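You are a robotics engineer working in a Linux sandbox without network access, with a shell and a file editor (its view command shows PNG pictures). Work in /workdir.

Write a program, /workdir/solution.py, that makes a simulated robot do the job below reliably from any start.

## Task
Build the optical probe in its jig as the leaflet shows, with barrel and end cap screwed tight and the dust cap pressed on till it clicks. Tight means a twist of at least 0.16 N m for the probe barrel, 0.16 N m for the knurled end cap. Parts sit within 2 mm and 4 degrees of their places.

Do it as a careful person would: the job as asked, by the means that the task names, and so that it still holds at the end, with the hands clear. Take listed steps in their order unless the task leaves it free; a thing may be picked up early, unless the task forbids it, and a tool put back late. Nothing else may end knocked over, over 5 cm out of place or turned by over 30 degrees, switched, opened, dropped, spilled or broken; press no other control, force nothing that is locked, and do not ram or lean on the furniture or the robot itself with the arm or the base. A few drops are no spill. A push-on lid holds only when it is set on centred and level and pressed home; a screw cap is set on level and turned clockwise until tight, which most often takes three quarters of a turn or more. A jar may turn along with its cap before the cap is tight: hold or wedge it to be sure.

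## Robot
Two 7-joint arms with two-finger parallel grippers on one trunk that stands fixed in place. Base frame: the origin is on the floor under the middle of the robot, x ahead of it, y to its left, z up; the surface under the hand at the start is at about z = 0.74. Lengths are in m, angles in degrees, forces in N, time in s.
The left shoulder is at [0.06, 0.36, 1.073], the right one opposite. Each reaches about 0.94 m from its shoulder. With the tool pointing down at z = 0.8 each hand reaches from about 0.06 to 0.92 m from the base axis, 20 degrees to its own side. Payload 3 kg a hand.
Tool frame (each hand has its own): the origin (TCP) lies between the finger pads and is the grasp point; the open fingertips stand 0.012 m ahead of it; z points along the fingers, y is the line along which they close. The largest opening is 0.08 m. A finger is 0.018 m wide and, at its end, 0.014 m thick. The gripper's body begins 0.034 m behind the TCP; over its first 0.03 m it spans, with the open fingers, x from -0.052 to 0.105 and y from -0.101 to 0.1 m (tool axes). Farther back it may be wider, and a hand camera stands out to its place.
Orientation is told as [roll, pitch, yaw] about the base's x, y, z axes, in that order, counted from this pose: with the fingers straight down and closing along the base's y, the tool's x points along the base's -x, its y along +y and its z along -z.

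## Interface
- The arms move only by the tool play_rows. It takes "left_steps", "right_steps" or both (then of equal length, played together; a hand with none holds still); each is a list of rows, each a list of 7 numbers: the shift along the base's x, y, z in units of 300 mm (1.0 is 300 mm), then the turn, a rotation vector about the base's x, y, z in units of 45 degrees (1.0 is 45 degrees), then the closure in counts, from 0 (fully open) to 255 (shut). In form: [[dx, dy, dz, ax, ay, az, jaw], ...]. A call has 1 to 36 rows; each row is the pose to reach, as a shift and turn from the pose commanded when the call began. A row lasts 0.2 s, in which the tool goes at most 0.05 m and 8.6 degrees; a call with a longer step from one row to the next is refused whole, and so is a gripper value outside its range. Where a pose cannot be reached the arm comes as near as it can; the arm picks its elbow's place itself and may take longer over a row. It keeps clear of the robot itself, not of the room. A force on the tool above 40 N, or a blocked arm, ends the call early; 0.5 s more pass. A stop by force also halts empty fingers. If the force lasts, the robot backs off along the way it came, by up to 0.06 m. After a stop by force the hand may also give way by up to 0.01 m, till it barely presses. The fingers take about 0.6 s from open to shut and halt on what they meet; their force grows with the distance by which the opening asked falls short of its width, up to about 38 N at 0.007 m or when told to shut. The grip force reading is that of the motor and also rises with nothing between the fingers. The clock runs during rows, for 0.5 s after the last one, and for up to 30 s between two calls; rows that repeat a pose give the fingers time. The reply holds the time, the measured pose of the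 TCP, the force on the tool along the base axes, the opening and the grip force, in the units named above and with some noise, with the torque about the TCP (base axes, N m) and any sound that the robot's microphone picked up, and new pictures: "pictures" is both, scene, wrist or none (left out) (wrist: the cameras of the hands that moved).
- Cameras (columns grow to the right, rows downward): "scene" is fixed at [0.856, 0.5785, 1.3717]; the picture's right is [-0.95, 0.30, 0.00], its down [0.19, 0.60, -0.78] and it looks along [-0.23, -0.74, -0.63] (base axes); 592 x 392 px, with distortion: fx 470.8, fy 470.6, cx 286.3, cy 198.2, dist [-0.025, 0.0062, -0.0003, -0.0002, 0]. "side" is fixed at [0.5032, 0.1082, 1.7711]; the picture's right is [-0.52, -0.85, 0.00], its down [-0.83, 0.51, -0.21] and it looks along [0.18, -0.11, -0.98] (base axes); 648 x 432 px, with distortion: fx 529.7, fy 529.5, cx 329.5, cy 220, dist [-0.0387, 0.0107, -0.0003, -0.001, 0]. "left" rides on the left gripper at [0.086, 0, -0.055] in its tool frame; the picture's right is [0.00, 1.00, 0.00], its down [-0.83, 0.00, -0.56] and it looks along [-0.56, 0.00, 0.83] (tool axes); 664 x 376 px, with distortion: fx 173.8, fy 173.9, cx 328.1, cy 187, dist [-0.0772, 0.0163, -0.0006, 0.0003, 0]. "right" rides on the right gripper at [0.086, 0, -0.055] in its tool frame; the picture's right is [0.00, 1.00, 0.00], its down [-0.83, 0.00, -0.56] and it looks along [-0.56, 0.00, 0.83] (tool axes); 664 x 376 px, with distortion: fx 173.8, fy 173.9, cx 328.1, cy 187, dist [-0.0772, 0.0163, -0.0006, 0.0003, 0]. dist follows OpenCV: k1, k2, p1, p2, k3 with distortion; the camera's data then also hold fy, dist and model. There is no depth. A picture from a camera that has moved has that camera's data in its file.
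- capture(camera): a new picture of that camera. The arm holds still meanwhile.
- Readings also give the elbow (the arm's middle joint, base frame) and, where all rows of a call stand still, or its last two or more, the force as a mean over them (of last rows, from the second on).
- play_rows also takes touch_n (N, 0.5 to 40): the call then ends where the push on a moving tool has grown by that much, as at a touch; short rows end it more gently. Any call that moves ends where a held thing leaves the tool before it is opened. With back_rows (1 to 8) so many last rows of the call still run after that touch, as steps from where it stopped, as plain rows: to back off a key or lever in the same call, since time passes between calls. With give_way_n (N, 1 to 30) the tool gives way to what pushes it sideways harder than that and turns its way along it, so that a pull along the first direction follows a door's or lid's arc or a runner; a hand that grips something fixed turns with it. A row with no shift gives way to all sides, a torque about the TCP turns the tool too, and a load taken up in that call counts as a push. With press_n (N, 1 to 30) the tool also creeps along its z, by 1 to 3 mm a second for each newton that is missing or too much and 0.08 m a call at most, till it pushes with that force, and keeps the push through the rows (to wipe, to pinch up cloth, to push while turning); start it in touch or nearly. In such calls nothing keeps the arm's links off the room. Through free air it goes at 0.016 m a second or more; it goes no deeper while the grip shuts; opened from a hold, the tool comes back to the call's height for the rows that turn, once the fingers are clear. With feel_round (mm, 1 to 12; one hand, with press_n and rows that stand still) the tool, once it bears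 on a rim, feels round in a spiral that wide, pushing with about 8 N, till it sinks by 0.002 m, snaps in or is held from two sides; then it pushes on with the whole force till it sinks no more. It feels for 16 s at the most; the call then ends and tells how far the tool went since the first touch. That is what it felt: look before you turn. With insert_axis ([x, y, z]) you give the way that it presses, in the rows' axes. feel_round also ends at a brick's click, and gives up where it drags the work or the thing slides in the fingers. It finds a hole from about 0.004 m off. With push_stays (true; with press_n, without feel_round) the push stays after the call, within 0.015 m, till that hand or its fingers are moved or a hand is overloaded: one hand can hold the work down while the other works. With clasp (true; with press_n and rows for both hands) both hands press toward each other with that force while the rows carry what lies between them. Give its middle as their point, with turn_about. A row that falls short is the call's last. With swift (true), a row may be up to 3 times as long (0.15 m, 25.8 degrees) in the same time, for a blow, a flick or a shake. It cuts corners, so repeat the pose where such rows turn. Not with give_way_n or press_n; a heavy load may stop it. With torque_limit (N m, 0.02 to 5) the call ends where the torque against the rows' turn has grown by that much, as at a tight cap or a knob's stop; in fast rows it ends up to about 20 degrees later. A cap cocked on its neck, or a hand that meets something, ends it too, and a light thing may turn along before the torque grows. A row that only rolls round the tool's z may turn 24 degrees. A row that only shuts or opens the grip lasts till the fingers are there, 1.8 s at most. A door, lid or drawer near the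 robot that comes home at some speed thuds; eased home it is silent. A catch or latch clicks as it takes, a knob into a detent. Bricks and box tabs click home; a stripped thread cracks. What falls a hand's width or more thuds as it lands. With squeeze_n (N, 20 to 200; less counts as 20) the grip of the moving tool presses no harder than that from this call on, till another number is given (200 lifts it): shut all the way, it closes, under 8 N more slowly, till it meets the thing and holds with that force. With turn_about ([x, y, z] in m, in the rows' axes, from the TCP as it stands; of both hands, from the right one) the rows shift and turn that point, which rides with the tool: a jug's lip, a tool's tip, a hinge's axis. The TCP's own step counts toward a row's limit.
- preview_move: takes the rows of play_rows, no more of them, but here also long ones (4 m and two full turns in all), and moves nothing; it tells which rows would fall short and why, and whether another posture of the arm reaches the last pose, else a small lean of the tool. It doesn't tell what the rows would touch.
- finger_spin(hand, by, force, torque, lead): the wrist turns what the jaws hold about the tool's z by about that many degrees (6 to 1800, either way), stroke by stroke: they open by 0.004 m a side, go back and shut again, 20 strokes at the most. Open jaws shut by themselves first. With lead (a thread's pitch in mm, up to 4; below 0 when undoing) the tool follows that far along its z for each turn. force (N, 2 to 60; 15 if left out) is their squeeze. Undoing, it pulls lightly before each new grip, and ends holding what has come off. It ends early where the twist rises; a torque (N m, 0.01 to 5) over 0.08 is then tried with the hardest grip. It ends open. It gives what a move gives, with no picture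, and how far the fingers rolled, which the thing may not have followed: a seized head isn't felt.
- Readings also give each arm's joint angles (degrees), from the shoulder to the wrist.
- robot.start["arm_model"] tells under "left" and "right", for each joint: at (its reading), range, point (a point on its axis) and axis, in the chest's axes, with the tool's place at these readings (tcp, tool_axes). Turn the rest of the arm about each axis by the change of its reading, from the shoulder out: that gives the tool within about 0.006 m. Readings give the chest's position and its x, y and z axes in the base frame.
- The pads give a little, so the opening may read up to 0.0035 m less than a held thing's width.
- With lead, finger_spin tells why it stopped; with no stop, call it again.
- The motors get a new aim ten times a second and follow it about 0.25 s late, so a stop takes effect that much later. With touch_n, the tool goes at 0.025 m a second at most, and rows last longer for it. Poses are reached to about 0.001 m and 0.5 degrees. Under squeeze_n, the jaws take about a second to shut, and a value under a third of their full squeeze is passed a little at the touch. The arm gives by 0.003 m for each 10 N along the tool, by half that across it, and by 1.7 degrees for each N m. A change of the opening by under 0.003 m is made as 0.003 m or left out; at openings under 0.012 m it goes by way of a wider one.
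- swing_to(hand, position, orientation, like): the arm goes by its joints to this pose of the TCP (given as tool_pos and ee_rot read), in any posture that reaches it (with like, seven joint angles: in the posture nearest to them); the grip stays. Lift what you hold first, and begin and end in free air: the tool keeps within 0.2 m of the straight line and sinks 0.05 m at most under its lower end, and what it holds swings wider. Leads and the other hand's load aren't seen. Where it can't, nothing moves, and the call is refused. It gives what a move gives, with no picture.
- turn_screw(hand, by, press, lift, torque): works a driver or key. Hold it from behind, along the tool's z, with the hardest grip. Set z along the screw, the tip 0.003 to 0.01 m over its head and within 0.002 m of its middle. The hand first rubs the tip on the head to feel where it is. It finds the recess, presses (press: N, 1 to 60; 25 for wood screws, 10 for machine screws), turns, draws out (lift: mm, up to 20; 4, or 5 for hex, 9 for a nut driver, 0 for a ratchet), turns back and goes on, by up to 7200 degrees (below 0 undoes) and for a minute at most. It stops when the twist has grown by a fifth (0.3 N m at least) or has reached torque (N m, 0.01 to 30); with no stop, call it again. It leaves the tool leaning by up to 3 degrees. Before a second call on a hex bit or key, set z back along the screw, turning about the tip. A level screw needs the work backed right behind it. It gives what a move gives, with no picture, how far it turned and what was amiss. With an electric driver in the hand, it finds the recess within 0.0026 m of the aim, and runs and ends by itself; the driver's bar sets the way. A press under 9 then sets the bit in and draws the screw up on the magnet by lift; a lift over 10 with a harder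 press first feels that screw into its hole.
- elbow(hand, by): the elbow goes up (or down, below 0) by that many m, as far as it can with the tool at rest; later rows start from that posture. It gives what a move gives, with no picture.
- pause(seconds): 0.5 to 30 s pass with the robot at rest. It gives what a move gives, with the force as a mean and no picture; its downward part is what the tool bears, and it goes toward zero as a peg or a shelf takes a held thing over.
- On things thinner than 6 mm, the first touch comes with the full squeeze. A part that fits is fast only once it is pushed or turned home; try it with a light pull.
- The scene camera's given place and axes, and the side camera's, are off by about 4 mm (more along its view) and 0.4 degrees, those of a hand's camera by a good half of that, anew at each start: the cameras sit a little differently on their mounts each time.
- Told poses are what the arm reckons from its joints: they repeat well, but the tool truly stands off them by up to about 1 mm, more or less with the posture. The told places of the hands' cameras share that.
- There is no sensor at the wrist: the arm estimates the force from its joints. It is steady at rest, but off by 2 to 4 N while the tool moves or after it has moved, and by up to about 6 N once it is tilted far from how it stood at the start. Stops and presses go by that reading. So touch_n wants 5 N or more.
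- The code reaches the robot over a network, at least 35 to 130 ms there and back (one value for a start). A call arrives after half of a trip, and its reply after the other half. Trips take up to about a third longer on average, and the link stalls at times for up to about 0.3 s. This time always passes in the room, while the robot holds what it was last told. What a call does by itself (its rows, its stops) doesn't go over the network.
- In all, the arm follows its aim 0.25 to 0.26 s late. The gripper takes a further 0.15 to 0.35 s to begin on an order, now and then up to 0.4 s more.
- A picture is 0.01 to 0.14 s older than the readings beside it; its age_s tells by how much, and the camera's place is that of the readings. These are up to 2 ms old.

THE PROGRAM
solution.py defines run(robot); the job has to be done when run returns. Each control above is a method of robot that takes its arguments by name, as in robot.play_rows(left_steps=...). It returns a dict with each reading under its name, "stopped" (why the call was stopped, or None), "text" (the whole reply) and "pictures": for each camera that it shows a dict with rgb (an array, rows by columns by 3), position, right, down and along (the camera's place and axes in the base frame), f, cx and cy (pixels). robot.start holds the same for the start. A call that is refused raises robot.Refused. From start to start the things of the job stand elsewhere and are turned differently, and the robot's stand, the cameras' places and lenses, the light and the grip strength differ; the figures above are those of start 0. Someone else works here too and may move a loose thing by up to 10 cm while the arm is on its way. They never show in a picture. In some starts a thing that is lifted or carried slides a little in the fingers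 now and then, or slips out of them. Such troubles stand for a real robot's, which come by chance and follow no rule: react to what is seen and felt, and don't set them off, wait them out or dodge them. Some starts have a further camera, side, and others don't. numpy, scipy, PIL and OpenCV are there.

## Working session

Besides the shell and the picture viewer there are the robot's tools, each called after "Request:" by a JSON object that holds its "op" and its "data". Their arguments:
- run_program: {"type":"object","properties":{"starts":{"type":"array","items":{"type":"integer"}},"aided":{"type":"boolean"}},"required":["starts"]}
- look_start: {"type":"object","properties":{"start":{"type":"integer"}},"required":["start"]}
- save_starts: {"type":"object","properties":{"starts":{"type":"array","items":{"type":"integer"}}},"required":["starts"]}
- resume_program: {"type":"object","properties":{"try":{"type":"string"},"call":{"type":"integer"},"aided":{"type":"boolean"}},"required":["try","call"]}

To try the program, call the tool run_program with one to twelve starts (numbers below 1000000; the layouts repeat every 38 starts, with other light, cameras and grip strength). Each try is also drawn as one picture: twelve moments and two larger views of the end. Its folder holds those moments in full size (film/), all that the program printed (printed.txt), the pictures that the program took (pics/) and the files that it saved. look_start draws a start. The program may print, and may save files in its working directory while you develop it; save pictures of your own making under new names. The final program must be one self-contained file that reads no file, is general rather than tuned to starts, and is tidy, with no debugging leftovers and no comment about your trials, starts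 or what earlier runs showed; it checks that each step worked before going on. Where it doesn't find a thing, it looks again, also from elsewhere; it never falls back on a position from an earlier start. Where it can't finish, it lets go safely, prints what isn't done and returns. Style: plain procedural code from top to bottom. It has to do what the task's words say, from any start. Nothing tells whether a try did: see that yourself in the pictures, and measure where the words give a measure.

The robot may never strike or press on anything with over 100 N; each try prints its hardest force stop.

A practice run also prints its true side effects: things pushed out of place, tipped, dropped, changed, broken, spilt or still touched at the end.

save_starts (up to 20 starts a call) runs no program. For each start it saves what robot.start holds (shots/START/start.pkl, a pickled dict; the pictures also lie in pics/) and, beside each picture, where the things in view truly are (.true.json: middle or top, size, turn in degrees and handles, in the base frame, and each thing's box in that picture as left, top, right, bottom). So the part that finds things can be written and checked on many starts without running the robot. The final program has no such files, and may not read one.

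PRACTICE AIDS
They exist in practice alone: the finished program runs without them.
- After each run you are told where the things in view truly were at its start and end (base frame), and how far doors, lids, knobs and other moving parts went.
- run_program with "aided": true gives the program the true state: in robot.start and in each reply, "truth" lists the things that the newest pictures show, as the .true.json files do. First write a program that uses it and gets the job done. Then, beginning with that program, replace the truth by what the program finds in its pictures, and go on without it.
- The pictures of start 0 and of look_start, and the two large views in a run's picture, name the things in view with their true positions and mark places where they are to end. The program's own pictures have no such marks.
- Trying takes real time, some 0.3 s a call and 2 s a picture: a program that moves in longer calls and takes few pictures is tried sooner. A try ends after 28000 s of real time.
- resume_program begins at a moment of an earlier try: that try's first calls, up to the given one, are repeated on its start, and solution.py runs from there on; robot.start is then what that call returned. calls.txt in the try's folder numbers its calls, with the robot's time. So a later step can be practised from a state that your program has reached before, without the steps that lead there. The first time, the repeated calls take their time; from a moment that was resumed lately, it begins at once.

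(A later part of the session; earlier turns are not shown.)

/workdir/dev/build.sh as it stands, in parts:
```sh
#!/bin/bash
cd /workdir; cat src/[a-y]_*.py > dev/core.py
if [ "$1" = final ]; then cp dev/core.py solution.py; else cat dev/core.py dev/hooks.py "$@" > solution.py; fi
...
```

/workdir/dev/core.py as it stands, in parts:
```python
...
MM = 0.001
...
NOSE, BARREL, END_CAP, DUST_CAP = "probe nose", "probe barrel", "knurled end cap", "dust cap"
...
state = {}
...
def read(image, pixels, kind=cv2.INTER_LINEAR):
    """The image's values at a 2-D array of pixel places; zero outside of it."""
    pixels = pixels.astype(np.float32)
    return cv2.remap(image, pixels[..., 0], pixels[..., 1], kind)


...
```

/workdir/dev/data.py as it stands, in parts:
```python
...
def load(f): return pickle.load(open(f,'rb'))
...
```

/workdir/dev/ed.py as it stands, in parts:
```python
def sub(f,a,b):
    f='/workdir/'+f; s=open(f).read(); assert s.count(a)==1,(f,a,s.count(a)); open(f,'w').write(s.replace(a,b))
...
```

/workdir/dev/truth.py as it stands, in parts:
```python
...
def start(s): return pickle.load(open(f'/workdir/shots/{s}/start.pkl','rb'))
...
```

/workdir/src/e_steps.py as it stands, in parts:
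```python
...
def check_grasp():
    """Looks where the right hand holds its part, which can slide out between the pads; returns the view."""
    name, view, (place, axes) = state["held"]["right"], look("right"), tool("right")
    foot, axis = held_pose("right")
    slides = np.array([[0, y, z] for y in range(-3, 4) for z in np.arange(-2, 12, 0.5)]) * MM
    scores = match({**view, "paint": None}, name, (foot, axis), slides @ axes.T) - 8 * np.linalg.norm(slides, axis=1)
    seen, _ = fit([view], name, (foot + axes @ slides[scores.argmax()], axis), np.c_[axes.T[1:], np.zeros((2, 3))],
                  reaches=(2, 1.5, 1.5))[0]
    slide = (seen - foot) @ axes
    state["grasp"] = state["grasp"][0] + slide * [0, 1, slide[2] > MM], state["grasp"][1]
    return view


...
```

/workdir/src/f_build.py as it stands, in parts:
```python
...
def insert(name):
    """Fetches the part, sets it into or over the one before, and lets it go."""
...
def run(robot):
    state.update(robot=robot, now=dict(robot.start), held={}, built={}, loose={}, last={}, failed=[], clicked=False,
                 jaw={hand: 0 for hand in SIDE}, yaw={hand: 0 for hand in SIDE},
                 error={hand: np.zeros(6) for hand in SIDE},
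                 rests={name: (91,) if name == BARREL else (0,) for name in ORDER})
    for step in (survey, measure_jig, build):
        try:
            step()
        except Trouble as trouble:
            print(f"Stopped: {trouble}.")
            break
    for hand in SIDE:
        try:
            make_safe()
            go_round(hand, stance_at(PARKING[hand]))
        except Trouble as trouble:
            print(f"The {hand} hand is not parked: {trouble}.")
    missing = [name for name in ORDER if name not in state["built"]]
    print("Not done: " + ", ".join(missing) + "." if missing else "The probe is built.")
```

```bash
cd /workdir && python3 - <<'P'
import sys; sys.path.insert(0,'dev')
from ed import *
sub('src/e_steps.py','''    slide = (seen - foot) @ axes
    state["grasp"] = state["grasp"][0] + slide * [0, 1, slide[2] > MM], state["grasp"][1]
''','''    (x, y, z), (_, across, out) = state["grasp"][0], (seen - foot) @ axes
    if name != DUST_CAP:  # the fingers hide its sides
        state["midline"] = y + across
    state["grasp"] = np.array([x, state["midline"], z + out * (out > MM)]), state["grasp"][1]
''')
sub('src/f_build.py','''    state.update(robot=robot, now=dict(robot.start), held={}, built={}, loose={}, last={}, failed=[], clicked=False,
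                 jaw=''','''    state.update(robot=robot, now=dict(robot.start), held={}, built={}, loose={}, last={}, failed=[],
                 clicked=False, midline=0.0, jaw=''')
P
sed -n '/^def run/,$p' src/f_build.py; cat src/b_pictures.py src/c_finding.py
```

```text
def run(robot):
    state.update(robot=robot, now=dict(robot.start), held={}, built={}, loose={}, last={}, failed=[],
                 clicked=False, midline=0.0, jaw={hand: 0 for hand in SIDE}, yaw={hand: 0 for hand in SIDE},
                 error={hand: np.zeros(6) for hand in SIDE},
                 rests={name: (91,) if name == BARREL else (0,) for name in ORDER})
    for step in (survey, measure_jig, build):
        try:
            step()
        except Trouble as trouble:
            print(f"Stopped: {trouble}.")
            break
    for hand in SIDE:
        try:
            make_safe()
            go_round(hand, stance_at(PARKING[hand]))
        except Trouble as trouble:
            print(f"The {hand} hand is not parked: {trouble}.")
    missing = [name for name in ORDER if name not in state["built"]]
    print("Not done: " + ", ".join(missing) + "." if missing else "The probe is built.")

# ---------------------------------------------------------------- pictures

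def mounted(view, error):
    """The view with its camera shifted and turned on the mount by `error`."""
    place, axes = view["told"]
    return {**view, "place": place + axes @ error[:3], "axes": axes @ Rotation.from_rotvec(error[3:]).as_matrix()}


def project(view, points):
    q = (points - view["place"]) @ view["axes"]
    depth = np.maximum(q[..., 2], 0.01)
    x, y = np.clip(q[..., 0] / depth, -4, 4), np.clip(q[..., 1] / depth, -4, 4)
    k1, k2, p1, p2, k3 = view["dist"]
    r = x * x + y * y
    g = 1 + r * (k1 + r * (k2 + r * k3))
    return view["centre"] + view["focal"] * np.stack(
        [x * g + 2 * p1 * x * y + p2 * (r + 2 * x * x), y * g + p1 * (r + 2 * y * y) + 2 * p2 * x * y], -1)


def read(image, pixels, kind=cv2.INTER_LINEAR):
    """The image's values at a 2-D array of pixel places; zero outside of it."""
    pixels = pixels.astype(np.float32)
    return cv2.remap(image, pixels[..., 0], pixels[..., 1], kind)


def blank(mask, view, points, margin):
    """Blanks the convex outline of the points in the mask."""
    hull = cv2.convexHull(np.clip(project(view, points), -2000, 2000).round().astype(np.int32))
    cv2.fillConvexPoly(mask, hull, 0)
    cv2.polylines(mask, [hull], True, 0, margin)


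def make_view(picture, error, fingers):
    """A hand camera's picture with its geometry, its edges and its colours against the table's."""
    u, _, vt = np.linalg.svd(np.column_stack([picture["right"], picture["down"], picture["along"]]))
    rgb = picture["rgb"].astype(np.float32)
    view = mounted({"told": (np.array(picture["position"], float), u @ vt), "rgb": rgb,
                    "focal": np.array([picture["f"], picture["fy"]]), "dist": np.array(picture["dist"], float),
                    "centre": np.array([picture["cx"], picture["cy"]])}, error)
    view["open"] = np.zeros(rgb.shape[:2], np.float32)
    view["open"][3:int(0.82 * len(rgb)), 3:-3] = 1
    for points in fingers:
        blank(view["open"], view, points, 3)

    soft = cv2.GaussianBlur(rgb, (0, 0), 1.0)
    table = project(view, table_grid(view["place"], 0.25, 0.01))
    bare = read(soft, table)[read(view["open"], table) > 0.99]
    logs = np.log((soft + 10) / (np.median(bare, 0) + 10))
    red, blue, light = logs[..., 0] - logs[..., 1], logs[..., 2] - logs[..., 1], logs.mean(2)
    hue, strength = np.degrees(np.arctan2(blue, red)), np.hypot(red, blue)
    paint = {name: np.clip((strength - 0.13) / 0.1, 0, 1) * np.exp(-(wrapped(hue - h) / 20) ** 4) for name, h in HUES.items()}
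    paint["blue"] *= np.clip((strength - 0.12 + 0.3 * np.minimum(light, 0)) / 0.1, 0, 1)
    paint["teal"] = np.clip((0.14 * np.minimum(light, 0) - red - 0.01) / 0.06, 0, 1) * (blue > 0)
    paint["black"] = np.clip((-light - 0.45) / 0.25, 0, 1) * np.clip((0.55 - strength) / 0.15, 0, 1) * (1 - paint["teal"] / 2)
    paint["grey"] = np.clip((light + 0.95) / 0.25, 0, 1) * np.clip((0.25 - strength) / 0.1, 0, 1)
    paint["glass"] = np.maximum(paint["teal"], 0.45 * paint["black"])
    paint["not black"], paint["not teal"] = 1 - paint["black"], 1 - paint["teal"]
    view["paint"], view["light"] = paint, light

    # Edge strength with the doubled angle of its direction, so that light-dark equals dark-light.
    sharp = soft - 0.7 * cv2.GaussianBlur(rgb, (0, 0), 3.5)
    gx, gy = (cv2.Sobel(sharp, cv2.CV_32F, dx, 1 - dx) / 8 for dx in (1, 0))
    xx, yy, xy = (gx * gx).sum(2), (gy * gy).sum(2), (gx * gy).sum(2)
    view["grain"] = float(np.median((xx + yy)[view["open"] > 0]))
    view["edges"] = np.dstack([xx - yy, 2 * xy]) / (xx + yy + 6 * view["grain"] + 6)[..., None]
    texture = cv2.GaussianBlur(np.linalg.norm(view["edges"], axis=2), (0, 0), 2)
    paint["ribs"] = 0.25 + 0.75 * paint["grey"] * np.clip(texture / 0.2 - 1, 0, 1)
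    return view


def table_grid(centre, half, step, z=TABLE):
    ticks = np.arange(-half, half + step / 2, step)
    x, y = np.meshgrid(centre[0] + ticks, centre[1] + ticks, indexing="ij")
    return np.stack([x, y, np.full_like(x, z)], -1)


def nearest_edges(view, pixels, normals, reach):
    """For each pixel, how far along its normal the best edge lies, and that edge's weight."""
    ticks = np.arange(-reach - 2.5, reach + 2.6, 0.25)
    along = normals @ [[0, 1], [-1, 0]]
    lines = sum(read(view["rgb"], (pixels + side * along)[:, None] + ticks[:, None] * normals[:, None],
                     cv2.INTER_CUBIC) for side in (-1, 0, 1)) / 3
    lines = cv2.GaussianBlur(lines, (17, 1), 2.4)
    slope = np.linalg.norm(np.gradient(lines, 0.25, axis=1), axis=2)
    peak = (slope >= np.roll(slope, 1, 1)) & (slope >= np.roll(slope, -1, 1)) & (np.abs(ticks) <= reach)
    best = np.clip((peak * slope * (1 - 0.5 * (ticks / reach) ** 2)).argmax(1), 1, len(ticks) - 2)
    line = np.arange(len(pixels))
    before, top, after = slope[line, best - 1], slope[line, best], slope[line, best + 1]
    shift = ticks[best] + 0.125 * np.clip((before - after) / np.minimum(before - 2 * top + after, -1e-6), -1, 1)
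    return shift, peak[line, best] * top ** 2 / (top ** 2 + 12 * view["grain"] + 20)


def in_picture(view, points, tangents):
    """Pixels of outline points and the outline's normals there."""
    pixels = project(view, points)
    return pixels, unit(project(view, points + 1e-4 * tangents) - pixels + 1e-12) @ [[0, 1], [-1, 0]]


def hidden(name, pose, points, eye):
    """Which points the part covers, seen from `eye`."""
    steps = np.r_[np.arange(1, 20, 1.5), np.arange(20, 130, 5)] * MM
    rays = (points[:, None] + steps[:, None] * unit(eye - points)[:, None] - pose[0]) / MM
    z = rays @ pose[1]
    r = np.sqrt(np.maximum((rays ** 2).sum(2) - z * z, 0))
    return np.any([(r > inner + 0.1 if inner else True) & (r < outer - 0.1) & (z > low + 0.1) & (z < high - 0.1)
                   for inner, outer, low, high, _ in TUBES[name]], axis=(0, 2))


def outline(name, pose, eye, rims=None, spacing=2.5):
    """Points and tangents of the part's visible edges: its rims and the sides of its tubes."""
    foot, axis = pose
    points, tangents = [], []
    for radius, height in rims or RIMS[name]:
        out = spokes(axis, int(2 * np.pi * radius / spacing))
        points.append(foot + (height * axis + radius * out) * MM)
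        tangents.append(np.cross(axis, out))
    toward = eye - foot - axis * ((eye - foot) @ axis)
    for _, outer, low, high, _ in [] if rims else TUBES[name]:
        cosine = outer * MM / max(np.linalg.norm(toward), 1e-6)
        for side in (-1, 1) if cosine < 0.8 else ():
            out = cosine * unit(toward) + side * np.sqrt(1 - cosine ** 2) * np.cross(axis, unit(toward))
            heights = np.arange(low + spacing / 2, high, spacing / np.sqrt(1 - (unit(eye - foot) @ axis) ** 2))
            points.append(foot + (heights[:, None] * axis + outer * out) * MM)
            tangents.append(np.tile(axis, (len(heights), 1)))
    points, tangents = np.vstack(points), np.vstack(tangents)
    seen = ~hidden(name, pose, points, eye)
    return points[seen], tangents[seen]


def skin(view, name, pose):
    """The paints that must show, each with its points: on the tubes, and round a black part."""
    foot, axis = pose
    out = spokes(axis, 12)
    faces, on_table = [], bool(middle(name, pose)[2] < TABLE + 0.07)
    for inner, outer, low, high, paint in TUBES[name] + BORES.get(name, []) * on_table:
        circles = [((inner + outer) / 2, high + 0.2), ((inner + outer) / 2, low - 0.2)]
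        circles += [(outer, z) for z in np.linspace(low, high, 3 + int((high - low) / 15))[1:-1]]
        points = np.vstack([foot + (z * axis + r * out) * MM for r, z in circles])
        faces.append((paint, points[~hidden(name, pose, points, view["place"])]))
    if TUBES[name][0][4] == "black" and on_table:
        hull = hull_of(name, pose) - middle(name, pose)
        rim = cv2.convexHull(project(view, middle(name, pose) + hull).astype(np.float32), returnPoints=False)
        faces += [("not black", middle(name, pose) + 1.3 * arc) for arc in np.array_split(hull[rim.ravel()], 4)]
    return [(paint, points) for paint, points in faces if len(points) > 3]


def match(view, name, pose, shifts):
    """How well the part, moved by each of the shifts, agrees with the picture (0 to 1)."""
    points, tangents = outline(name, pose, view["place"], spacing=4)
    _, normals = in_picture(view, points, tangents)
    doubled = np.stack([normals[:, 0] ** 2 - normals[:, 1] ** 2, 2 * normals[:, 0] * normals[:, 1]], 1)
    pixels = project(view, points + shifts[:, None])
    shown = read(view["open"], pixels)
    edges = (shown * (read(view["edges"], pixels) * doubled).sum(2)).sum(1) / np.maximum(shown.sum(1), 0.7 * len(points))
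    paints = [np.ones(len(shifts))]
    for paint, face in skin(view, name, pose) if view["paint"] else []:
        pixels = project(view, face + shifts[:, None])
        shown = read(view["open"], pixels)
        paints.append(((shown * read(view["paint"][paint], pixels)).sum(1) + 1) / (shown.sum(1) + 1))
    return (np.maximum(edges, 0) + 0.15) / 1.15 * np.clip((np.min(paints, 0) - 0.2) / 0.5, 0.01, 1)


def moved(name, pose, change):
    """The pose shifted by change[:3] and turned about its middle by change[3:]."""
    axis = Rotation.from_rotvec(change[3:]).apply(pose[1])
    return middle(name, pose) + change[:3] - axis * HEIGHT[name] / 2, axis


def fit(views, name, pose, freedoms, rims=None, reaches=(3, 2, 1.5)):
    """Fits the outline to the edges; `freedoms` are rows of six by which the pose may change.

    Returns the pose and the share of the outline that lies on an edge.
    """
    freedoms = np.array(freedoms, float)
    for reach in reaches:
        centre = middle(name, pose)
        found = []
        for view in views:
            points, tangents = outline(name, pose, view["place"], rims, spacing=1.5)
            pixels, normals = in_picture(view, points, tangents)
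            shift, weight = nearest_edges(view, pixels, normals, reach)
            shown = read(view["open"], pixels[None])[0] > 0.99
            motions = [free[:3] + np.cross(free[3:], points - centre) for free in freedoms]
            slopes = np.stack([((project(view, points + 1e-5 * m) - pixels) * normals).sum(1) / 1e-5
                               for m in motions], 1)
            found.append((slopes[shown], shift[shown], weight[shown]))
        slopes, shift, weight = (np.concatenate(part) for part in zip(*found))
        step = np.zeros(len(freedoms))
        for scale in (reach, reach / 2, reach / 3, reach / 4):
            trust = weight / (1 + ((shift - slopes @ step) / scale) ** 2) ** 2
            normal = slopes.T @ (slopes * trust[:, None])
            step = np.linalg.solve(normal + np.diag(1e-3 * np.diag(normal) + 1), slopes.T @ (trust * shift))
        pose = moved(name, pose, step @ freedoms)
    return pose, float(np.sum(weight * (np.abs(shift - slopes @ step) < 0.6)) / max(len(weight), 20))


# ---------------------------------------------------------------- finding things in a view

FLAT = np.eye(6)[[0, 1]]
FLAT_AND_YAW = np.eye(6)[[0, 1, 5]]


def best_shift(view, name, pose, half, step):
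    shifts = table_grid((0, 0), half, step, 0).reshape(-1, 3)
    scores = match(view, name, pose, shifts)
    return float(scores.max()), (pose[0] + shifts[scores.argmax()], pose[1])


def best_of(found):
    return max(found, key=lambda one: one[0], default=(0, None))


def polish(view, name, pose):
    """The score and pose after fitting the part, on its level, to the edges nearby."""
    pose, _ = fit([view], name, pose, FLAT if abs(pose[1][2]) > 0.99 else FLAT_AND_YAW)
    return float(match(view, name, pose, np.zeros((1, 3)))[0]), pose


def search(view, name, place, tilt):
    """The score and best pose near `place` of the part resting on the table at this tilt."""
    pixel = np.linalg.norm(view["place"] - at_height(place, TABLE)) / view["focal"][0]
    half = 0.3 * HEIGHT[name] + 0.012
    step = max(1.4 * pixel, half / 10)
    blurred = {**view, "edges": cv2.GaussianBlur(view["edges"], (0, 0), 0.4 * step / pixel)}
    rough = [best_shift(blurred, name, resting(name, place, leaning(azimuth, tilt)), half, step)
             for azimuth in range(0, 360 if tilt % 180 else 1, 12)]
    score, first = best_of(rough)
    found = []
    for score, pose in (score, first), best_of(one for one in rough if one[1][1][:2] @ first[1][:2] < 0):
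        if score > 0.15:
            turns = [leaning(bearing(pose[1]) + turn, tilt) for turn in (range(-9, 10, 3) if tilt % 180 else [0])]
            _, pose = best_of(best_shift(view, name, resting(name, middle(name, pose), axis), 1.5 * step, step / 4)
                              for axis in turns)
            found.append(polish(view, name, pose))
    return best_of(found)


def leaflet_points(leaflet, across, up):
    """Points on the leaflet's face, from the middle of its lower edge to the right and up."""
    x, y, yaw = (np.asarray(value)[..., None] for value in leaflet)
    back, cos, sin = up * np.sin(LEAFLET_LEAN), np.cos(np.radians(yaw)), np.sin(np.radians(yaw))
    x, y = x + back * cos + across * sin, y + back * sin - across * cos
    return np.stack([x, y, np.broadcast_to(TABLE + up * np.cos(LEAFLET_LEAN), x.shape)], -1)


def find_leaflet(views):
    """Place and yaw of the leaflet's lower edge and a score, from the pictures printed on it."""
    marks = [("dark", [(u, v) for u in (100, 108, 173, 181) for v in (18, 33, 62, 77)] + [(19, 50), (19, 62), (19, 74)]),
             ("paper", [(u, v) for u in (88, 194) for v in (18, 48, 77)] + [(u, 6) for u in (100, 140, 180)]
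              + [(u, v) for u in (-5, 45) for v in (55, 75)] + [(124, 48), (156, 48)]),
             ("orange", [(140, 48), (-82, 50), (-82, 57), (-52, 86)]),
             ("green", [(-171, 146), (-150, 146), (-160, 140)]), ("purple", [(-11, 146), (10, 146), (0, 140)])]
    paints = [{**view["paint"], "dark": np.clip(-view["light"] / 0.3, 0, 1),
               "paper": view["paint"]["grey"] * np.clip(view["light"] / 0.3 + 1, 0, 1)} for view in views]
    best = np.array([0.88, -0.1, 0.0])
    for spans, steps in [((0.2, 0.3, 15), (0.008, 0.008, 3)), ((0.012, 0.012, 3), (0.002, 0.002, 0.5))]:
        grid = np.meshgrid(*[b + np.arange(-s, s + d / 2, d) for b, s, d in zip(best, spans, steps)], indexing="ij")
        tries = [values.reshape(len(values), -1) for values in grid]
        total = 0
        for paint, spots in marks:
            points = leaflet_points(tries, *(np.array(spots).T * MM))
            likeness = shown = 0
            for view, images in zip(views, paints):
                pixels = project(view, points.reshape(len(points), -1, 3))
                visible = read(view["open"], pixels)
                likeness, shown = likeness + read(images[paint], pixels) * visible, shown + visible
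            total = total + (likeness / np.maximum(shown, 1)).reshape(points.shape[:3]).mean(2) / len(marks)
        best = np.array([values.ravel()[total.argmax()] for values in tries])
    return total.max(), best


def find_jig(view):
    """A score and the rough middle of the jig: a dark socket in a light boss on a blue-grey plate."""
    places = table_grid(view["place"], 0.22, 0.003, BOSS_TOP)

    def around(image, radius, drop=0.0):
        return np.array([read(image, project(view, places + radius * out - drop * UP)) for out in spokes(UP, 12)])

    contrast = np.sort(around(view["light"], 0.025), 0)[2] - around(view["light"], 0.01).max(0)
    plate = around(view["paint"]["teal"], 0.042, 0.024).mean(0)
    score = np.maximum(contrast, 0) * plate * around(view["open"], 0.03).min(0)
    return score.max(), places.reshape(-1, 3)[score.argmax()]


def hexagon(width, yaw, count):
    """Points on the sides of a level hexagon about the origin, and the sides' outward normals."""
    out = heading(np.repeat(yaw + 60.0 * np.arange(6), count))
    return width * (out / 2 + np.tile(np.linspace(-0.22, 0.22, count), 6)[:, None] * np.cross(UP, out)), out


def boss_edges(centre, yaw):
    """Points on the jig's socket and on the rim round it, with normals into the light face."""
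    sides, out = hexagon(SOCKET, yaw, 8)
    return centre + np.vstack([sides, BOSS * spokes(UP, 48)]), np.vstack([out, -spokes(UP, 48)])


def fit_socket(views, centre):
    """The socket's middle and yaw, the camera's error on the hand, and the misfit in pixels."""
    def contrast(view, yaw):
        points, out = boss_edges(centre, yaw)
        dark, light = (read(view["light"], project(view, points + shifts[:, None] + d * out)) for d in (-MM, MM))
        return np.clip(light - dark, -0.3, 0.3).mean(1)

    def misfit(x):
        points, _ = boss_edges(at_height(x, BOSS_TOP), x[2])
        gaps = [weight * (((project(mounted(view, x[4:]), points) - pixels) * normals).sum(1) + x[3])
                for view, (pixels, normals, weight) in zip(views, sights)]
        return np.concatenate(gaps + [x[4:7] / 0.005, x[7:] / 0.005])

    shifts = table_grid((0, 0), 0.014, 0.001, 0).reshape(-1, 3)
    scores = np.array([[contrast(view, yaw) for view in views] for yaw in range(0, 60, 5)])
    turn = scores.max(2).sum(1).argmax()
    x = np.r_[centre[:2], 5.0 * turn, np.zeros(7)]  # middle, yaw, the edges' blur, the camera's error
    guesses = [(view, boss_edges(centre + shifts[score.argmax()], x[2])) for view, score in zip(views, scores[turn])]
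    for reach in (5, 2, 1.5):
        sights = []
        for view, (points, out) in guesses:
            pixels, normals = in_picture(view, points, np.cross(UP, out))
            shift, weight = nearest_edges(view, pixels, normals, reach)
            sights.append((pixels + shift[:, None] * normals, normals, weight * read(view["open"], pixels[None])[0]))
        result = least_squares(misfit, x, loss="soft_l1", f_scale=reach / 8, x_scale=np.r_[MM, MM, 1, 1, [MM] * 6],
                               max_nfev=15)
        x = result.x
        guesses = [(mounted(view, x[4:]), boss_edges(at_height(x, BOSS_TOP), x[2])) for view in views]
    return at_height(x, BOSS_TOP), x[2], x[4:], float(np.percentile(np.abs(result.fun), 75))


def hex_scores(view, pose, yaws):
    """For each yaw of the nose's flats, how well its hexagonal end agrees with the view's edges."""
    scores = []
    for yaw in yaws:
        sides, out = hexagon(HEX, yaw, 12)
        corners = np.repeat(HEX / np.sqrt(3) * heading(yaw + 30 + 60.0 * np.arange(6)), 6, 0)
        points = pose[0] + np.vstack([sides, corners + np.tile(np.linspace(2, 12, 6), 6)[:, None] * MM * UP])
        toward = unit(at_height(view["place"] - pose[0], 0))
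        facing = np.r_[out @ toward > 0.25, unit(corners) @ toward > 0]
        facing &= ~hidden(NOSE, pose, points + 1.5 * MM * unit(at_height((points - pose[0]).T, 0 * facing).T), view["place"])
        pixels, normals = in_picture(view, points, np.vstack([np.cross(UP, out), np.tile(UP, (36, 1))]))
        doubled = np.stack([normals[:, 0] ** 2 - normals[:, 1] ** 2, 2 * normals[:, 0] * normals[:, 1]], 1)
        scores.append((read(view["edges"], pixels[None])[0] * doubled).sum(1)[facing].mean())
    return np.array(scores)


def in_sight(view, place):
    """Whether the view shows this place of the table whole and steeply enough."""
    corners = at_height(place, TABLE + 0.02) + 0.022 * spokes(UP, 6)
    return (apart(view["place"], place) < 1.05 * (view["place"][2] - TABLE)
            and read(view["open"], project(view, corners)[None]).min() > 0.99)


def free_table(view, known):
    """A mask of the view without the leaflet, the jig and the known parts."""
    mask = view["open"].copy()
    for across in np.arange(-0.213, 0.2, 0.0426):
        strip = leaflet_points(state["leaflet"], across + np.repeat([0, 0.0426], 4), np.tile([0, 0.1, 0.2, 0.31], 2))
        blank(mask, view, strip, 5)
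    blank(mask, view, at_height(state["jig"], TABLE) + PLATE * box((-1, 1), (-1, 1), (0, 1)) / MM, 3)
    blank(mask, view, np.vstack([state["jig"] - drop * UP + BOSS * spokes(UP, 12) for drop in (0, 0.024)]), 5)
    for name, pose in {**state["built"], **known}.items():
        blank(mask, view, hull_of(name, pose), 5)
    return mask


def shows(view, mask, name, pose):
    """Whether the part in this pose is in sight and mostly within the mask."""
    return in_sight(view, middle(name, pose)) and read(mask, project(view, hull_of(name, pose))[None]).mean() > 0.5


def find_part(view, name, mask):
    """The score and pose of the best likeness of the part within the mask."""
    view = {**view, "edges": view["edges"] * mask[..., None]}
    _, radius, _, high, paint = min(TUBES[name], key=lambda tube: tube[4] == "grey")
    places = table_grid(view["place"], 1.1 * (view["place"][2] - TABLE), 0.002, TABLE + 0.8 * min(high, 40) * MM)

    def spread(image, mm):
        return cv2.GaussianBlur(read(image, project(view, places)), (0, 0), mm / 2)

    densities = []
    if paint != "grey":
        densities.append(spread(view["paint"][paint] * mask, 0.6 * radius) - spread(view["paint"][paint] * mask, 2 * radius))
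    if TUBES[name][0][4] == "grey" and (paint == "grey" or len(state["rests"][name]) > 1):
        # On a round thing the edges run all ways, so that their doubled angles cancel.
        densities.append(spread(np.linalg.norm(view["edges"], axis=2), 14) - np.linalg.norm(spread(view["edges"], 14), axis=2) - 0.08)
    found = []
    for density in densities:
        peaks = (density >= cv2.dilate(density, np.ones((15, 15)))) & (density > 0.04)
        candidates = [place for place in places[peaks][np.argsort(-density[peaks])] if read(mask, project(view, place)[None, None]) > 0]
        found += [search(view, name, place, tilt) for place in candidates[:4] for tilt in state["rests"][name]]
    return best_of((score, pose) for score, pose in found if pose and shows(view, mask, name, pose))


def update_map(views, least=SEEN):
    """Confirms the loose parts that should be in the views, and searches them for the missing ones."""
    loose, doubtful = state["loose"], {}
    for name, pose in list(loose.items()):
        others = {other: loose[other] for other in loose if other != name}
        showing = [view for view in views if shows(view, free_table(view, others), name, pose)]
        score, seen = best_of(polish(view, name, best_shift(view, name, pose, 0.008, 0.001)[1]) for view in showing)
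        if score > SEEN:
            loose[name] = seen
        elif showing:
            state["last"][name], doubtful[name] = middle(name, loose.pop(name)), [(score, seen)]
    for name in [name for name in ORDER if name not in PLAIN] + PLAIN:
        if name not in loose and name not in state["built"] and name not in state["held"].values():
            found = [find_part(view, name, free_table(view, loose)) for view in views]
            score, pose = best_of(found + doubtful.get(name, []))
            if score > (FAINT if name in doubtful else least):
                loose[name] = pose
```

```bash
cd /workdir && ls shots | wc -l && ls shots/5 shots/5/pics && python3 -c "
import json,glob
print(open(glob.glob('shots/5/pics/*scene.true.json')[0]).read()[:100])
for t in json.load(open(glob.glob('shots/5/pics/*scene.true.json')[0])):
    if 'leaflet' in str(t): print(t)
"; cat dev/drop.py; cat dev/dropsum.sh; cat dev/slips.py
```

```text
38
shots/5:
pics
start.pkl

shots/5/pics:
000_left.json
000_left.png
000_left.true.json
000_right.json
000_right.png
000_right.true.json
000_scene.json
000_scene.png
000_scene.true.json
000_side.json
000_side.png
000_side.true.json
{"time_s": 0.0, "things": [{"name": "probe nose", "centre": [0.762, -0.193, 0.764], "size": [0.05, 0

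def build():
    rng = np.random.default_rng(int(state['jig'][0] * 1e5))
    for name in DROPS:
        try:
            fetch(name)
            spot = next(spots_for('right', name, state['grasp'], 0, stance_of('right')))
            spot = raised(spot, rng.uniform(0.07, 0.1))
            for tilt in rng.permutation([-35, -50, 50, 65]):
                spot[4] = tilt
                if route('right', stance_of('right'), spot, 0.05, [hull_of(name, state['grasp'])]): break
            travel('right', spot)
            del state['held']['right']; set_jaws('right', 0.08); call('pause', seconds=2)
            state['last'][name], state['rests'][name] = tool('right')[0], RESTS[name]
            _w('DROPPED', name, _f(spot))
        except Trouble as t:
            _w('setup failed', t); make_safe(); continue
        for k in range(2):
            try:
                make_safe(); fetch(name); _w('RECOVERED', name); break
            except Trouble as t: pass
        try: make_safe()
        except Trouble: pass
DROPS = ['blue lens cell', END_CAP, DUST_CAP, 'pressure ring', 'black baffle ring', 'spacer tube']
#!/bin/bash
for d in /workdir/runs/$1*; do echo "== $d"; grep -E "DROPPED|RECOVERED|TROUBLE|failed|tilt [0-9]{2}|/[0-9]{2}|!" $d/log.txt | sed -E 's/ +/ /g; s/\(\[.*\]\) truth/truth/; s/^ [0-9.]+ //; s/ truth err//; s/(DROPPED [a-z ]+).*/\1/; s/ az .*//' | cut -c1-${2:-120}; done
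import sys,glob,re,pickle,numpy as np
np.set_printoptions(precision=3,suppress=True)
for d in sorted(glob.glob('/workdir/runs/%s*'%sys.argv[1])):
    L=open(d+'/log.txt').read().split('\n')
    for i,l in enumerate(L):
        m=re.search(r'^ *\S+ +(\d+) +TROUBLE the (.*) slipped',l)
        if not m: continue
        n,name=int(m[1]),m[2]; row=re.search(r'row (\d+)',L[i-1]); 
        st=pickle.load(open(d+'/s%03d.pkl'%n,'rb'))
        tk=[x for x in L[:i] if ' take ' in x][-1]; tk=re.search(r'\[(\S+ \S+)',tk)[1]
        end=None
        for v in sorted(glob.glob(d+'/v*.pkl')):
            if int(v[-7:-4])>n:
                t=[t for t in pickle.load(open(v,'rb'))['dev']['truth'] or [] if t['name']==name]
                if t: end=t[0]; break
        print(d[-8:],name[:12],'row',row and row[1],'from',tk,'hand at',st['last'][name],'->',end and (np.array(end['centre']),end['tilt']))
```

```bash
cd /workdir && python3 - <<'P'
import json,glob,cv2,numpy as np,pickle
tiles=[]
for s in range(38):
    st=pickle.load(open(f'shots/{s}/start.pkl','rb'))
    best=None
    for cam in ('scene','side'):
        if cam not in st['pictures']: continue
        p=st['pictures'][cam]
        T=[t for t in json.load(open(f'shots/{s}/pics/000_{cam}.true.json'))['things'] if 'leaflet' in t['name']]
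        if s==5: print(cam,T)
    T=None
    for cam in st['pictures']:
        for t in json.load(open(f'shots/{s}/pics/000_{cam}.true.json'))['things']:
            if 'leaflet' in t['name']: T=t
    print(s,T['centre'],T['size'],T.get('yaw'),end=' | ')
P
ls runs/037_start22/pics | head
```

```text
000_left.json
000_left.png
000_right.json
000_right.png
000_scene.json
000_scene.png
000_side.json
000_side.png
003_left.json
003_left.pngTraceback (most recent call last):
  File "<stdin>", line 15, in <module>
TypeError: 'NoneType' object is not subscriptable
```

```bash
cd /workdir && ls runs/037_start22/pics/*.png | head -12; python3 - <<'P'
import sys,glob,pickle,json,cv2,numpy as np
src=''.join(open(f).read() for f in sorted(glob.glob('src/[a-y]_*.py')))
G={}; exec(src,G)
tiles=[];names=[]
seen=set()
for d in sorted(glob.glob('runs/0*_start*'))[::-1]:
    s=int(d.split('start')[1])%38
    if s in seen: continue
    vs=sorted(glob.glob(d+'/v*.pkl'))
    if len(vs)<12: continue
    try:
        P=[pickle.load(open(v,'rb')) for v in vs[:8]]
        if P[0]['dev']['by']!='survey': continue
        leaf=P[7]['dev']['state']['leaflet']
    except Exception as e: continue
    u,v=np.meshgrid(np.linspace(-.21,.21,300),np.linspace(.29,0,200))
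    pts=G['leaflet_points'](leaf,u,v)
    k=2; p=P[k]
    f=d+'/pics/%03d_%s.png'%(int(vs[k][-7:-4]),p['dev']['hand'])
    im=cv2.imread(f)
    if im is None: continue
    p['rgb']=im[...,::-1]
    view=G['make_view'](p,np.zeros(6),[])
    t=G['read'](im,G['project'](view,pts)); cv2.putText(t,str(s),(3,15),0,.5,(0,0,255),1)
    tiles.append(t); seen.add(s)
print(sorted(seen))
while len(tiles)%6: tiles.append(tiles[0]*0)
cv2.imwrite('/tmp/leaf.png',np.vstack([np.hstack(tiles[i:i+6]) for i in range(0,len(tiles),6)]))
P
```

```text
runs/037_start22/pics/000_left.png
runs/037_start22/pics/000_right.png
runs/037_start22/pics/000_scene.png
runs/037_start22/pics/000_side.png
runs/037_start22/pics/003_left.png
runs/037_start22/pics/006_left.png
runs/037_start22/pics/010_right.png
runs/037_start22/pics/012_right.png
runs/037_start22/pics/015_right.png
runs/037_start22/pics/017_right.png
runs/037_start22/pics/021_right.png
runs/037_start22/pics/024_right.png
[][ WARN:0@0.408] global loadsave.cpp:275 findDecoder imread_('runs/037_start32/pics/008_right.png'): can't open/read file: check file path/integrity
[ WARN:0@0.412] global loadsave.cpp:275 findDecoder imread_('runs/037_start31/pics/008_right.png'): can't open/read file: check file path/integrity
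[ WARN:0@0.415] global loadsave.cpp:275 findDecoder imread_('runs/037_start30/pics/008_right.png'): can't open/read file: check file path/integrity
[ WARN:0@0.418] global loadsave.cpp:275 findDecoder imread_('runs/037_start28/pics/008_right.png'): can't open/read file: check file path/integrity
[ WARN:0@0.420] global loadsave.cpp:275 findDecoder imread_('runs/037_start27/pics/008_right.png'): can't open/read file: check file path/integrity
[ WARN:0@0.423] global loadsave.cpp:275 findDecoder imread_('runs/037_start26/pics/008_right.png'): can't open/read file: check file path/integrity
[ WARN:0@0.425] global loadsave.cpp:275 findDecoder imread_('runs/037_start25/pics/008_right.png'): can't open/read file: check file path/integrity
[ WARN:0@0.427] global loadsave.cpp:275 findDecoder imread_('runs/037_start24/pics/008_right.png'): can't open/read file: check file path/integrity
[ WARN:0@0.430] global loadsave.cpp:275 findDecoder imread_('runs/037_start23/pics/008_right.png'): can't open/read file: check file path/integrity
[ WARN:0@0.432] global loadsave.cpp:275 findDecoder imread_('runs/037_start22/pics/008_right.png'): can't open/read file: check file path/integrity
[ WARN:0@0.435] global loadsave.cpp:275 findDecoder imread_('runs/037_start21/pics/008_right.png'): can't open/read file: check file path/integrity
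[ WARN:0@0.437] global loadsave.cpp:275 findDecoder imread_('runs/037_start18/pics/008_right.png'): can't open/read file: check file path/integrity
[ WARN:0@0.440] global loadsave.cpp:275 findDecoder imread_('runs/035_start9/pics/008_right.png'): can't open/read file: check file path/integrity
[ WARN:0@0.442] global loadsave.cpp:275 findDecoder imread_('runs/035_start8/pics/008_right.png'): can't open/read file: check file path/integrity
[ WARN:0@0.445] global loadsave.cpp:275 findDecoder imread_('runs/035_start67/pics/008_right.png'): can't open/read file: check file path/integrity
[ WARN:0@0.447] global loadsave.cpp:275 findDecoder imread_('runs/035_start52/pics/008_right.png'): can't open/read file: check file path/integrity
[ WARN:0@0.449] global loadsave.cpp:275 findDecoder imread_('runs/035_start20/pics/008_right.png'): can't open/read file: check file path/integrity
[ WARN:0@0.452] global loadsave.cpp:275 findDecoder imread_('runs/035_start19/pics/008_right.png'): can't open/read file: check file path/integrity
[ WARN:0@0.454] global loadsave.cpp:275 findDecoder imread_('runs/035_start18/pics/008_right.png'): can't open/read file: check file path/integrity
[ WARN:0@0.457] global loadsave.cpp:275 findDecoder imread_('runs/035_start17/pics/008_right.png'): can't open/read file: check file path/integrity
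[ WARN:0@0.459] global loadsave.cpp:275 findDecoder imread_('runs/035_start15/pics/008_right.png'): can't open/read file: check file path/integrity
[ WARN:0@0.462] global loadsave.cpp:275 findDecoder imread_('runs/035_start13/pics/008_right.png'): can't open/read file: check file path/integrity
[ WARN:0@0.465] global loadsave.cpp:275 findDecoder imread_('runs/035_start11/pics/008_right.png'): can't open/read file: check file path/integrity
[ WARN:0@0.468] global loadsave.cpp:275 findDecoder imread_('runs/035_start10/pics/008_right.png'): can't open/read file: check file path/integrity
[ WARN:0@0.473] global loadsave.cpp:275 findDecoder imread_('runs/030_start8/pics/008_right.png'): can't open/read file: check file path/integrity
[ WARN:0@0.476] global loadsave.cpp:275 findDecoder imread_('runs/030_start5/pics/008_right.png'): can't open/read file: check file path/integrity
[ WARN:0@0.478] global loadsave.cpp:275 findDecoder imread_('runs/029_start38/pics/008_right.png'): can't open/read file: check file path/integrity
[ WARN:0@0.481] global loadsave.cpp:275 findDecoder imread_('runs/029_start29/pics/008_right.png'): can't open/read file: check file path/integrity
[ WARN:0@0.483] global loadsave.cpp:275 findDecoder imread_('runs/028_start29/pics/008_right.png'): can't open/read file: check file path/integrity
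[ WARN:0@0.486] global loadsave.cpp:275 findDecoder imread_('runs/028_start0/pics/008_right.png'): can't open/read file: check file path/integrity
[ WARN:0@0.492] global loadsave.cpp:275 findDecoder imread_('runs/020_start6/pics/008_right.png'): can't open/read file: check file path/integrity
[ WARN:0@0.495] global loadsave.cpp:275 findDecoder imread_('runs/020_start3/pics/008_right.png'): can't open/read file: check file path/integrity
[ WARN:0@0.497] global loadsave.cpp:275 findDecoder imread_('runs/020_start29/pics/008_right.png'): can't open/read file: check file path/integrity
[ WARN:0@0.500] global loadsave.cpp:275 findDecoder imread_('runs/020_start14/pics/008_right.png'): can't open/read file: check file path/integrity
[ WARN:0@0.503] global loadsave.cpp:275 findDecoder imread_('runs/020_start1/pics/008_right.png'): can't open/read file: check file path/integrity
[ WARN:0@0.505] global loadsave.cpp:275 findDecoder imread_('runs/020_start0/pics/008_right.png'): can't open/read file: check file path/integrity
[ WARN:0@0.508] global loadsave.cpp:275 findDecoder imread_('runs/018_start54/pics/008_right.png'): can't open/read file: check file path/integrity
[ WARN:0@0.510] global loadsave.cpp:275 findDecoder imread_('runs/018_start1/pics/008_right.png'): can't open/read file: check file path/integrity
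[ WARN:0@0.513] global loadsave.cpp:275 findDecoder imread_('runs/018_start0/pics/008_right.png'): can't open/read file: check file path/integrity
[ WARN:0@0.517] global loadsave.cpp:275 findDecoder imread_('runs/016_start54/pics/008_right.png'): can't open/read file: check file path/integrity
[ WARN:0@0.520] global loadsave.cpp:275 findDecoder imread_('runs/015_start54/pics/008_right.png'): can't open/read file: check file path/integrity
[ WARN:0@0.522] global loadsave.cpp:275 findDecoder imread_('runs/014_start54/pics/008_right.png'): can't open/read file: check file path/integrity
Traceback (most recent call last):
  File "<stdin>", line 28, in <module>
ValueError: need at least one array to concatenate
```

```bash
cd /workdir && python3 - <<'P' 2>&1 | tail -5
import sys,glob,pickle,json,cv2,numpy as np
src=''.join(open(f).read() for f in sorted(glob.glob('src/[a-y]_*.py')))
G={}; exec(src,G)
tiles={}
for d in sorted(glob.glob('runs/0*_start*'))[::-1]:
    s=int(d.split('start')[1])%38
    if s in tiles: continue
    vs=sorted(glob.glob(d+'/v*.pkl'))
    if len(vs)<12: continue
    try:
        P=[pickle.load(open(v,'rb')) for v in vs[:8]]
        if P[0]['dev']['by']!='survey': continue
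        leaf=P[7]['dev']['state']['leaflet']
    except Exception as e: continue
    u,v=np.meshgrid(np.linspace(-.21,.21,300),np.linspace(.2,0,140))
    pts=G['leaflet_points'](leaf,u,v)
    p=P[2]
    im=cv2.imread(sorted(glob.glob(d+'/pics/*_right.png'))[1])
    p['rgb']=im[...,::-1]
    view=G['make_view'](p,np.zeros(6),[])
    t=G['read'](im,G['project'](view,pts)); cv2.putText(t,str(s),(3,15),0,.5,(0,0,255),1)
    tiles[s]=t
print(sorted(tiles))
tiles=[tiles[k] for k in sorted(tiles)]
while len(tiles)%5: tiles.append(tiles[0]*0)
cv2.imwrite('/tmp/leaf.png',np.vstack([np.hstack(tiles[i:i+5]) for i in range(0,len(tiles),5)]))
P
```

```text
[0, 1, 3, 5, 6, 8, 9, 10, 11, 13, 14, 15, 16, 17, 18, 19, 20, 21, 22, 23, 24, 25, 26, 27, 28, 29, 30, 31, 32]
```

View /tmp/leaf.png

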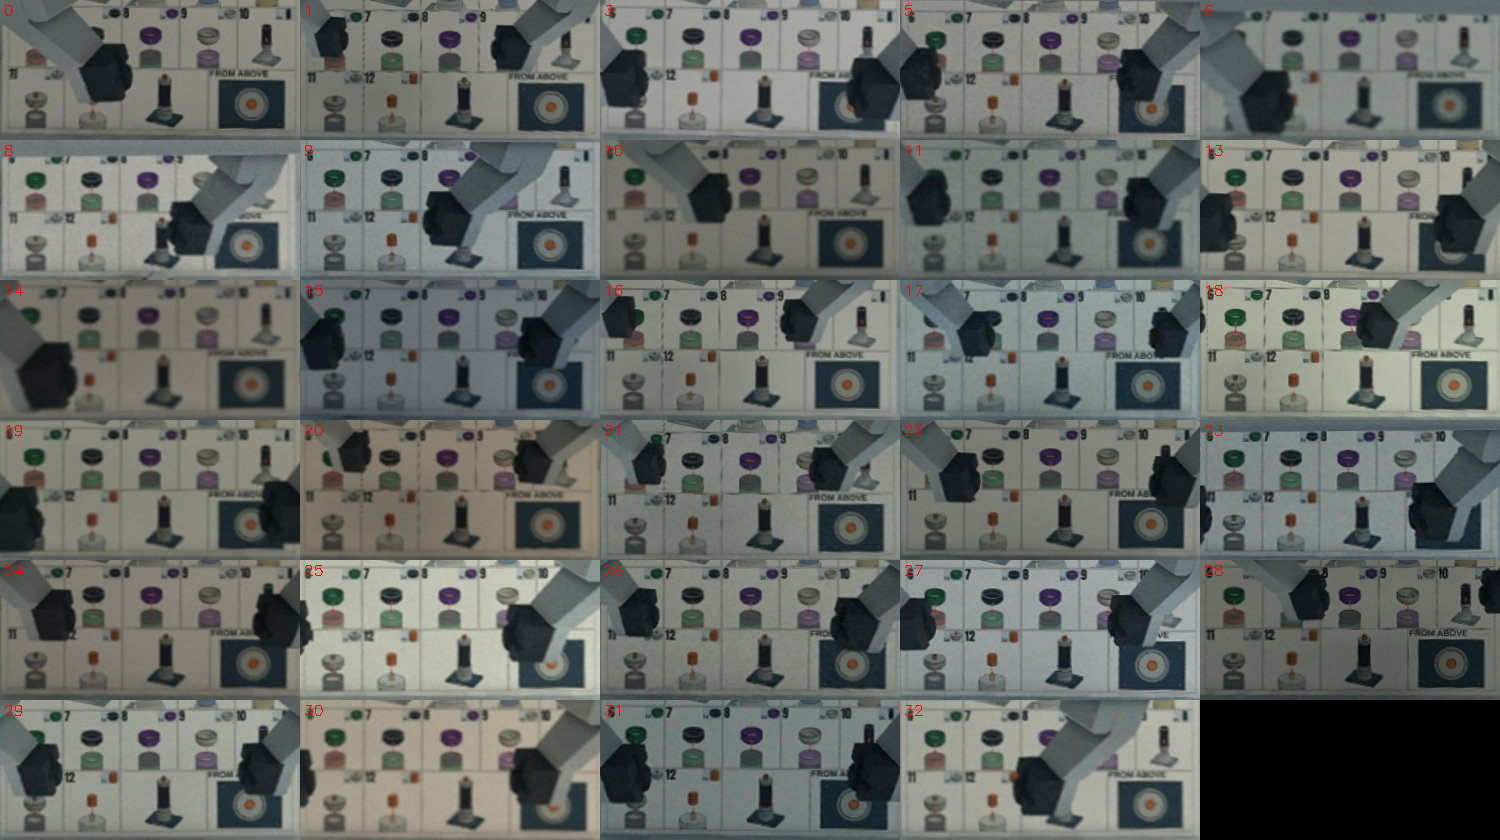

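```bash
cd /workdir && python3 - <<'P' 2>&1 | tail -5
import sys,glob,pickle,json,cv2,numpy as np
src=''.join(open(f).read() for f in sorted(glob.glob('src/[a-y]_*.py')))
G={}; exec(src,G)
tiles=[]
for s in (3,5,11,20,27,33):
    st=pickle.load(open(f'shots/{s}/start.pkl','rb'))
    p=st['pictures']['scene']
    u,_,vt=np.linalg.svd(np.column_stack([p['right'],p['down'],p['along']]))
    view=dict(place=np.array(p['position']),axes=u@vt,dist=np.array(p['dist']),centre=np.array([p['cx'],p['cy']]),focal=np.array([p['f'],p['fy']]))
    y,x=np.meshgrid(np.linspace(.8,-1.2,500),np.linspace(1.4,.1,325))
    t=G['read'](np.ascontiguousarray(p['rgb'][...,::-1]),G['project'](view,np.stack([x,y,x*0+.74],-1)))
    for yy in np.arange(-1,.8,.2): cv2.line(t,(int((.8-yy)*250),0),(int((.8-yy)*250),8),(0,0,255)); cv2.putText(t,'%.1f'%yy,(int((.8-yy)*250)-12,20),0,.35,(0,0,255))
    for xx in np.arange(.2,1.3,.2): cv2.putText(t,'-%.1f'%xx,(0,int((1.4-xx)*250)+4),0,.35,(0,0,255))
    tiles.append(t)
cv2.imwrite('/tmp/leaf.png',np.vstack([np.hstack(tiles[i:i+3]) for i in range(0,len(tiles),3)]))
P
```

```text
(no output)
```

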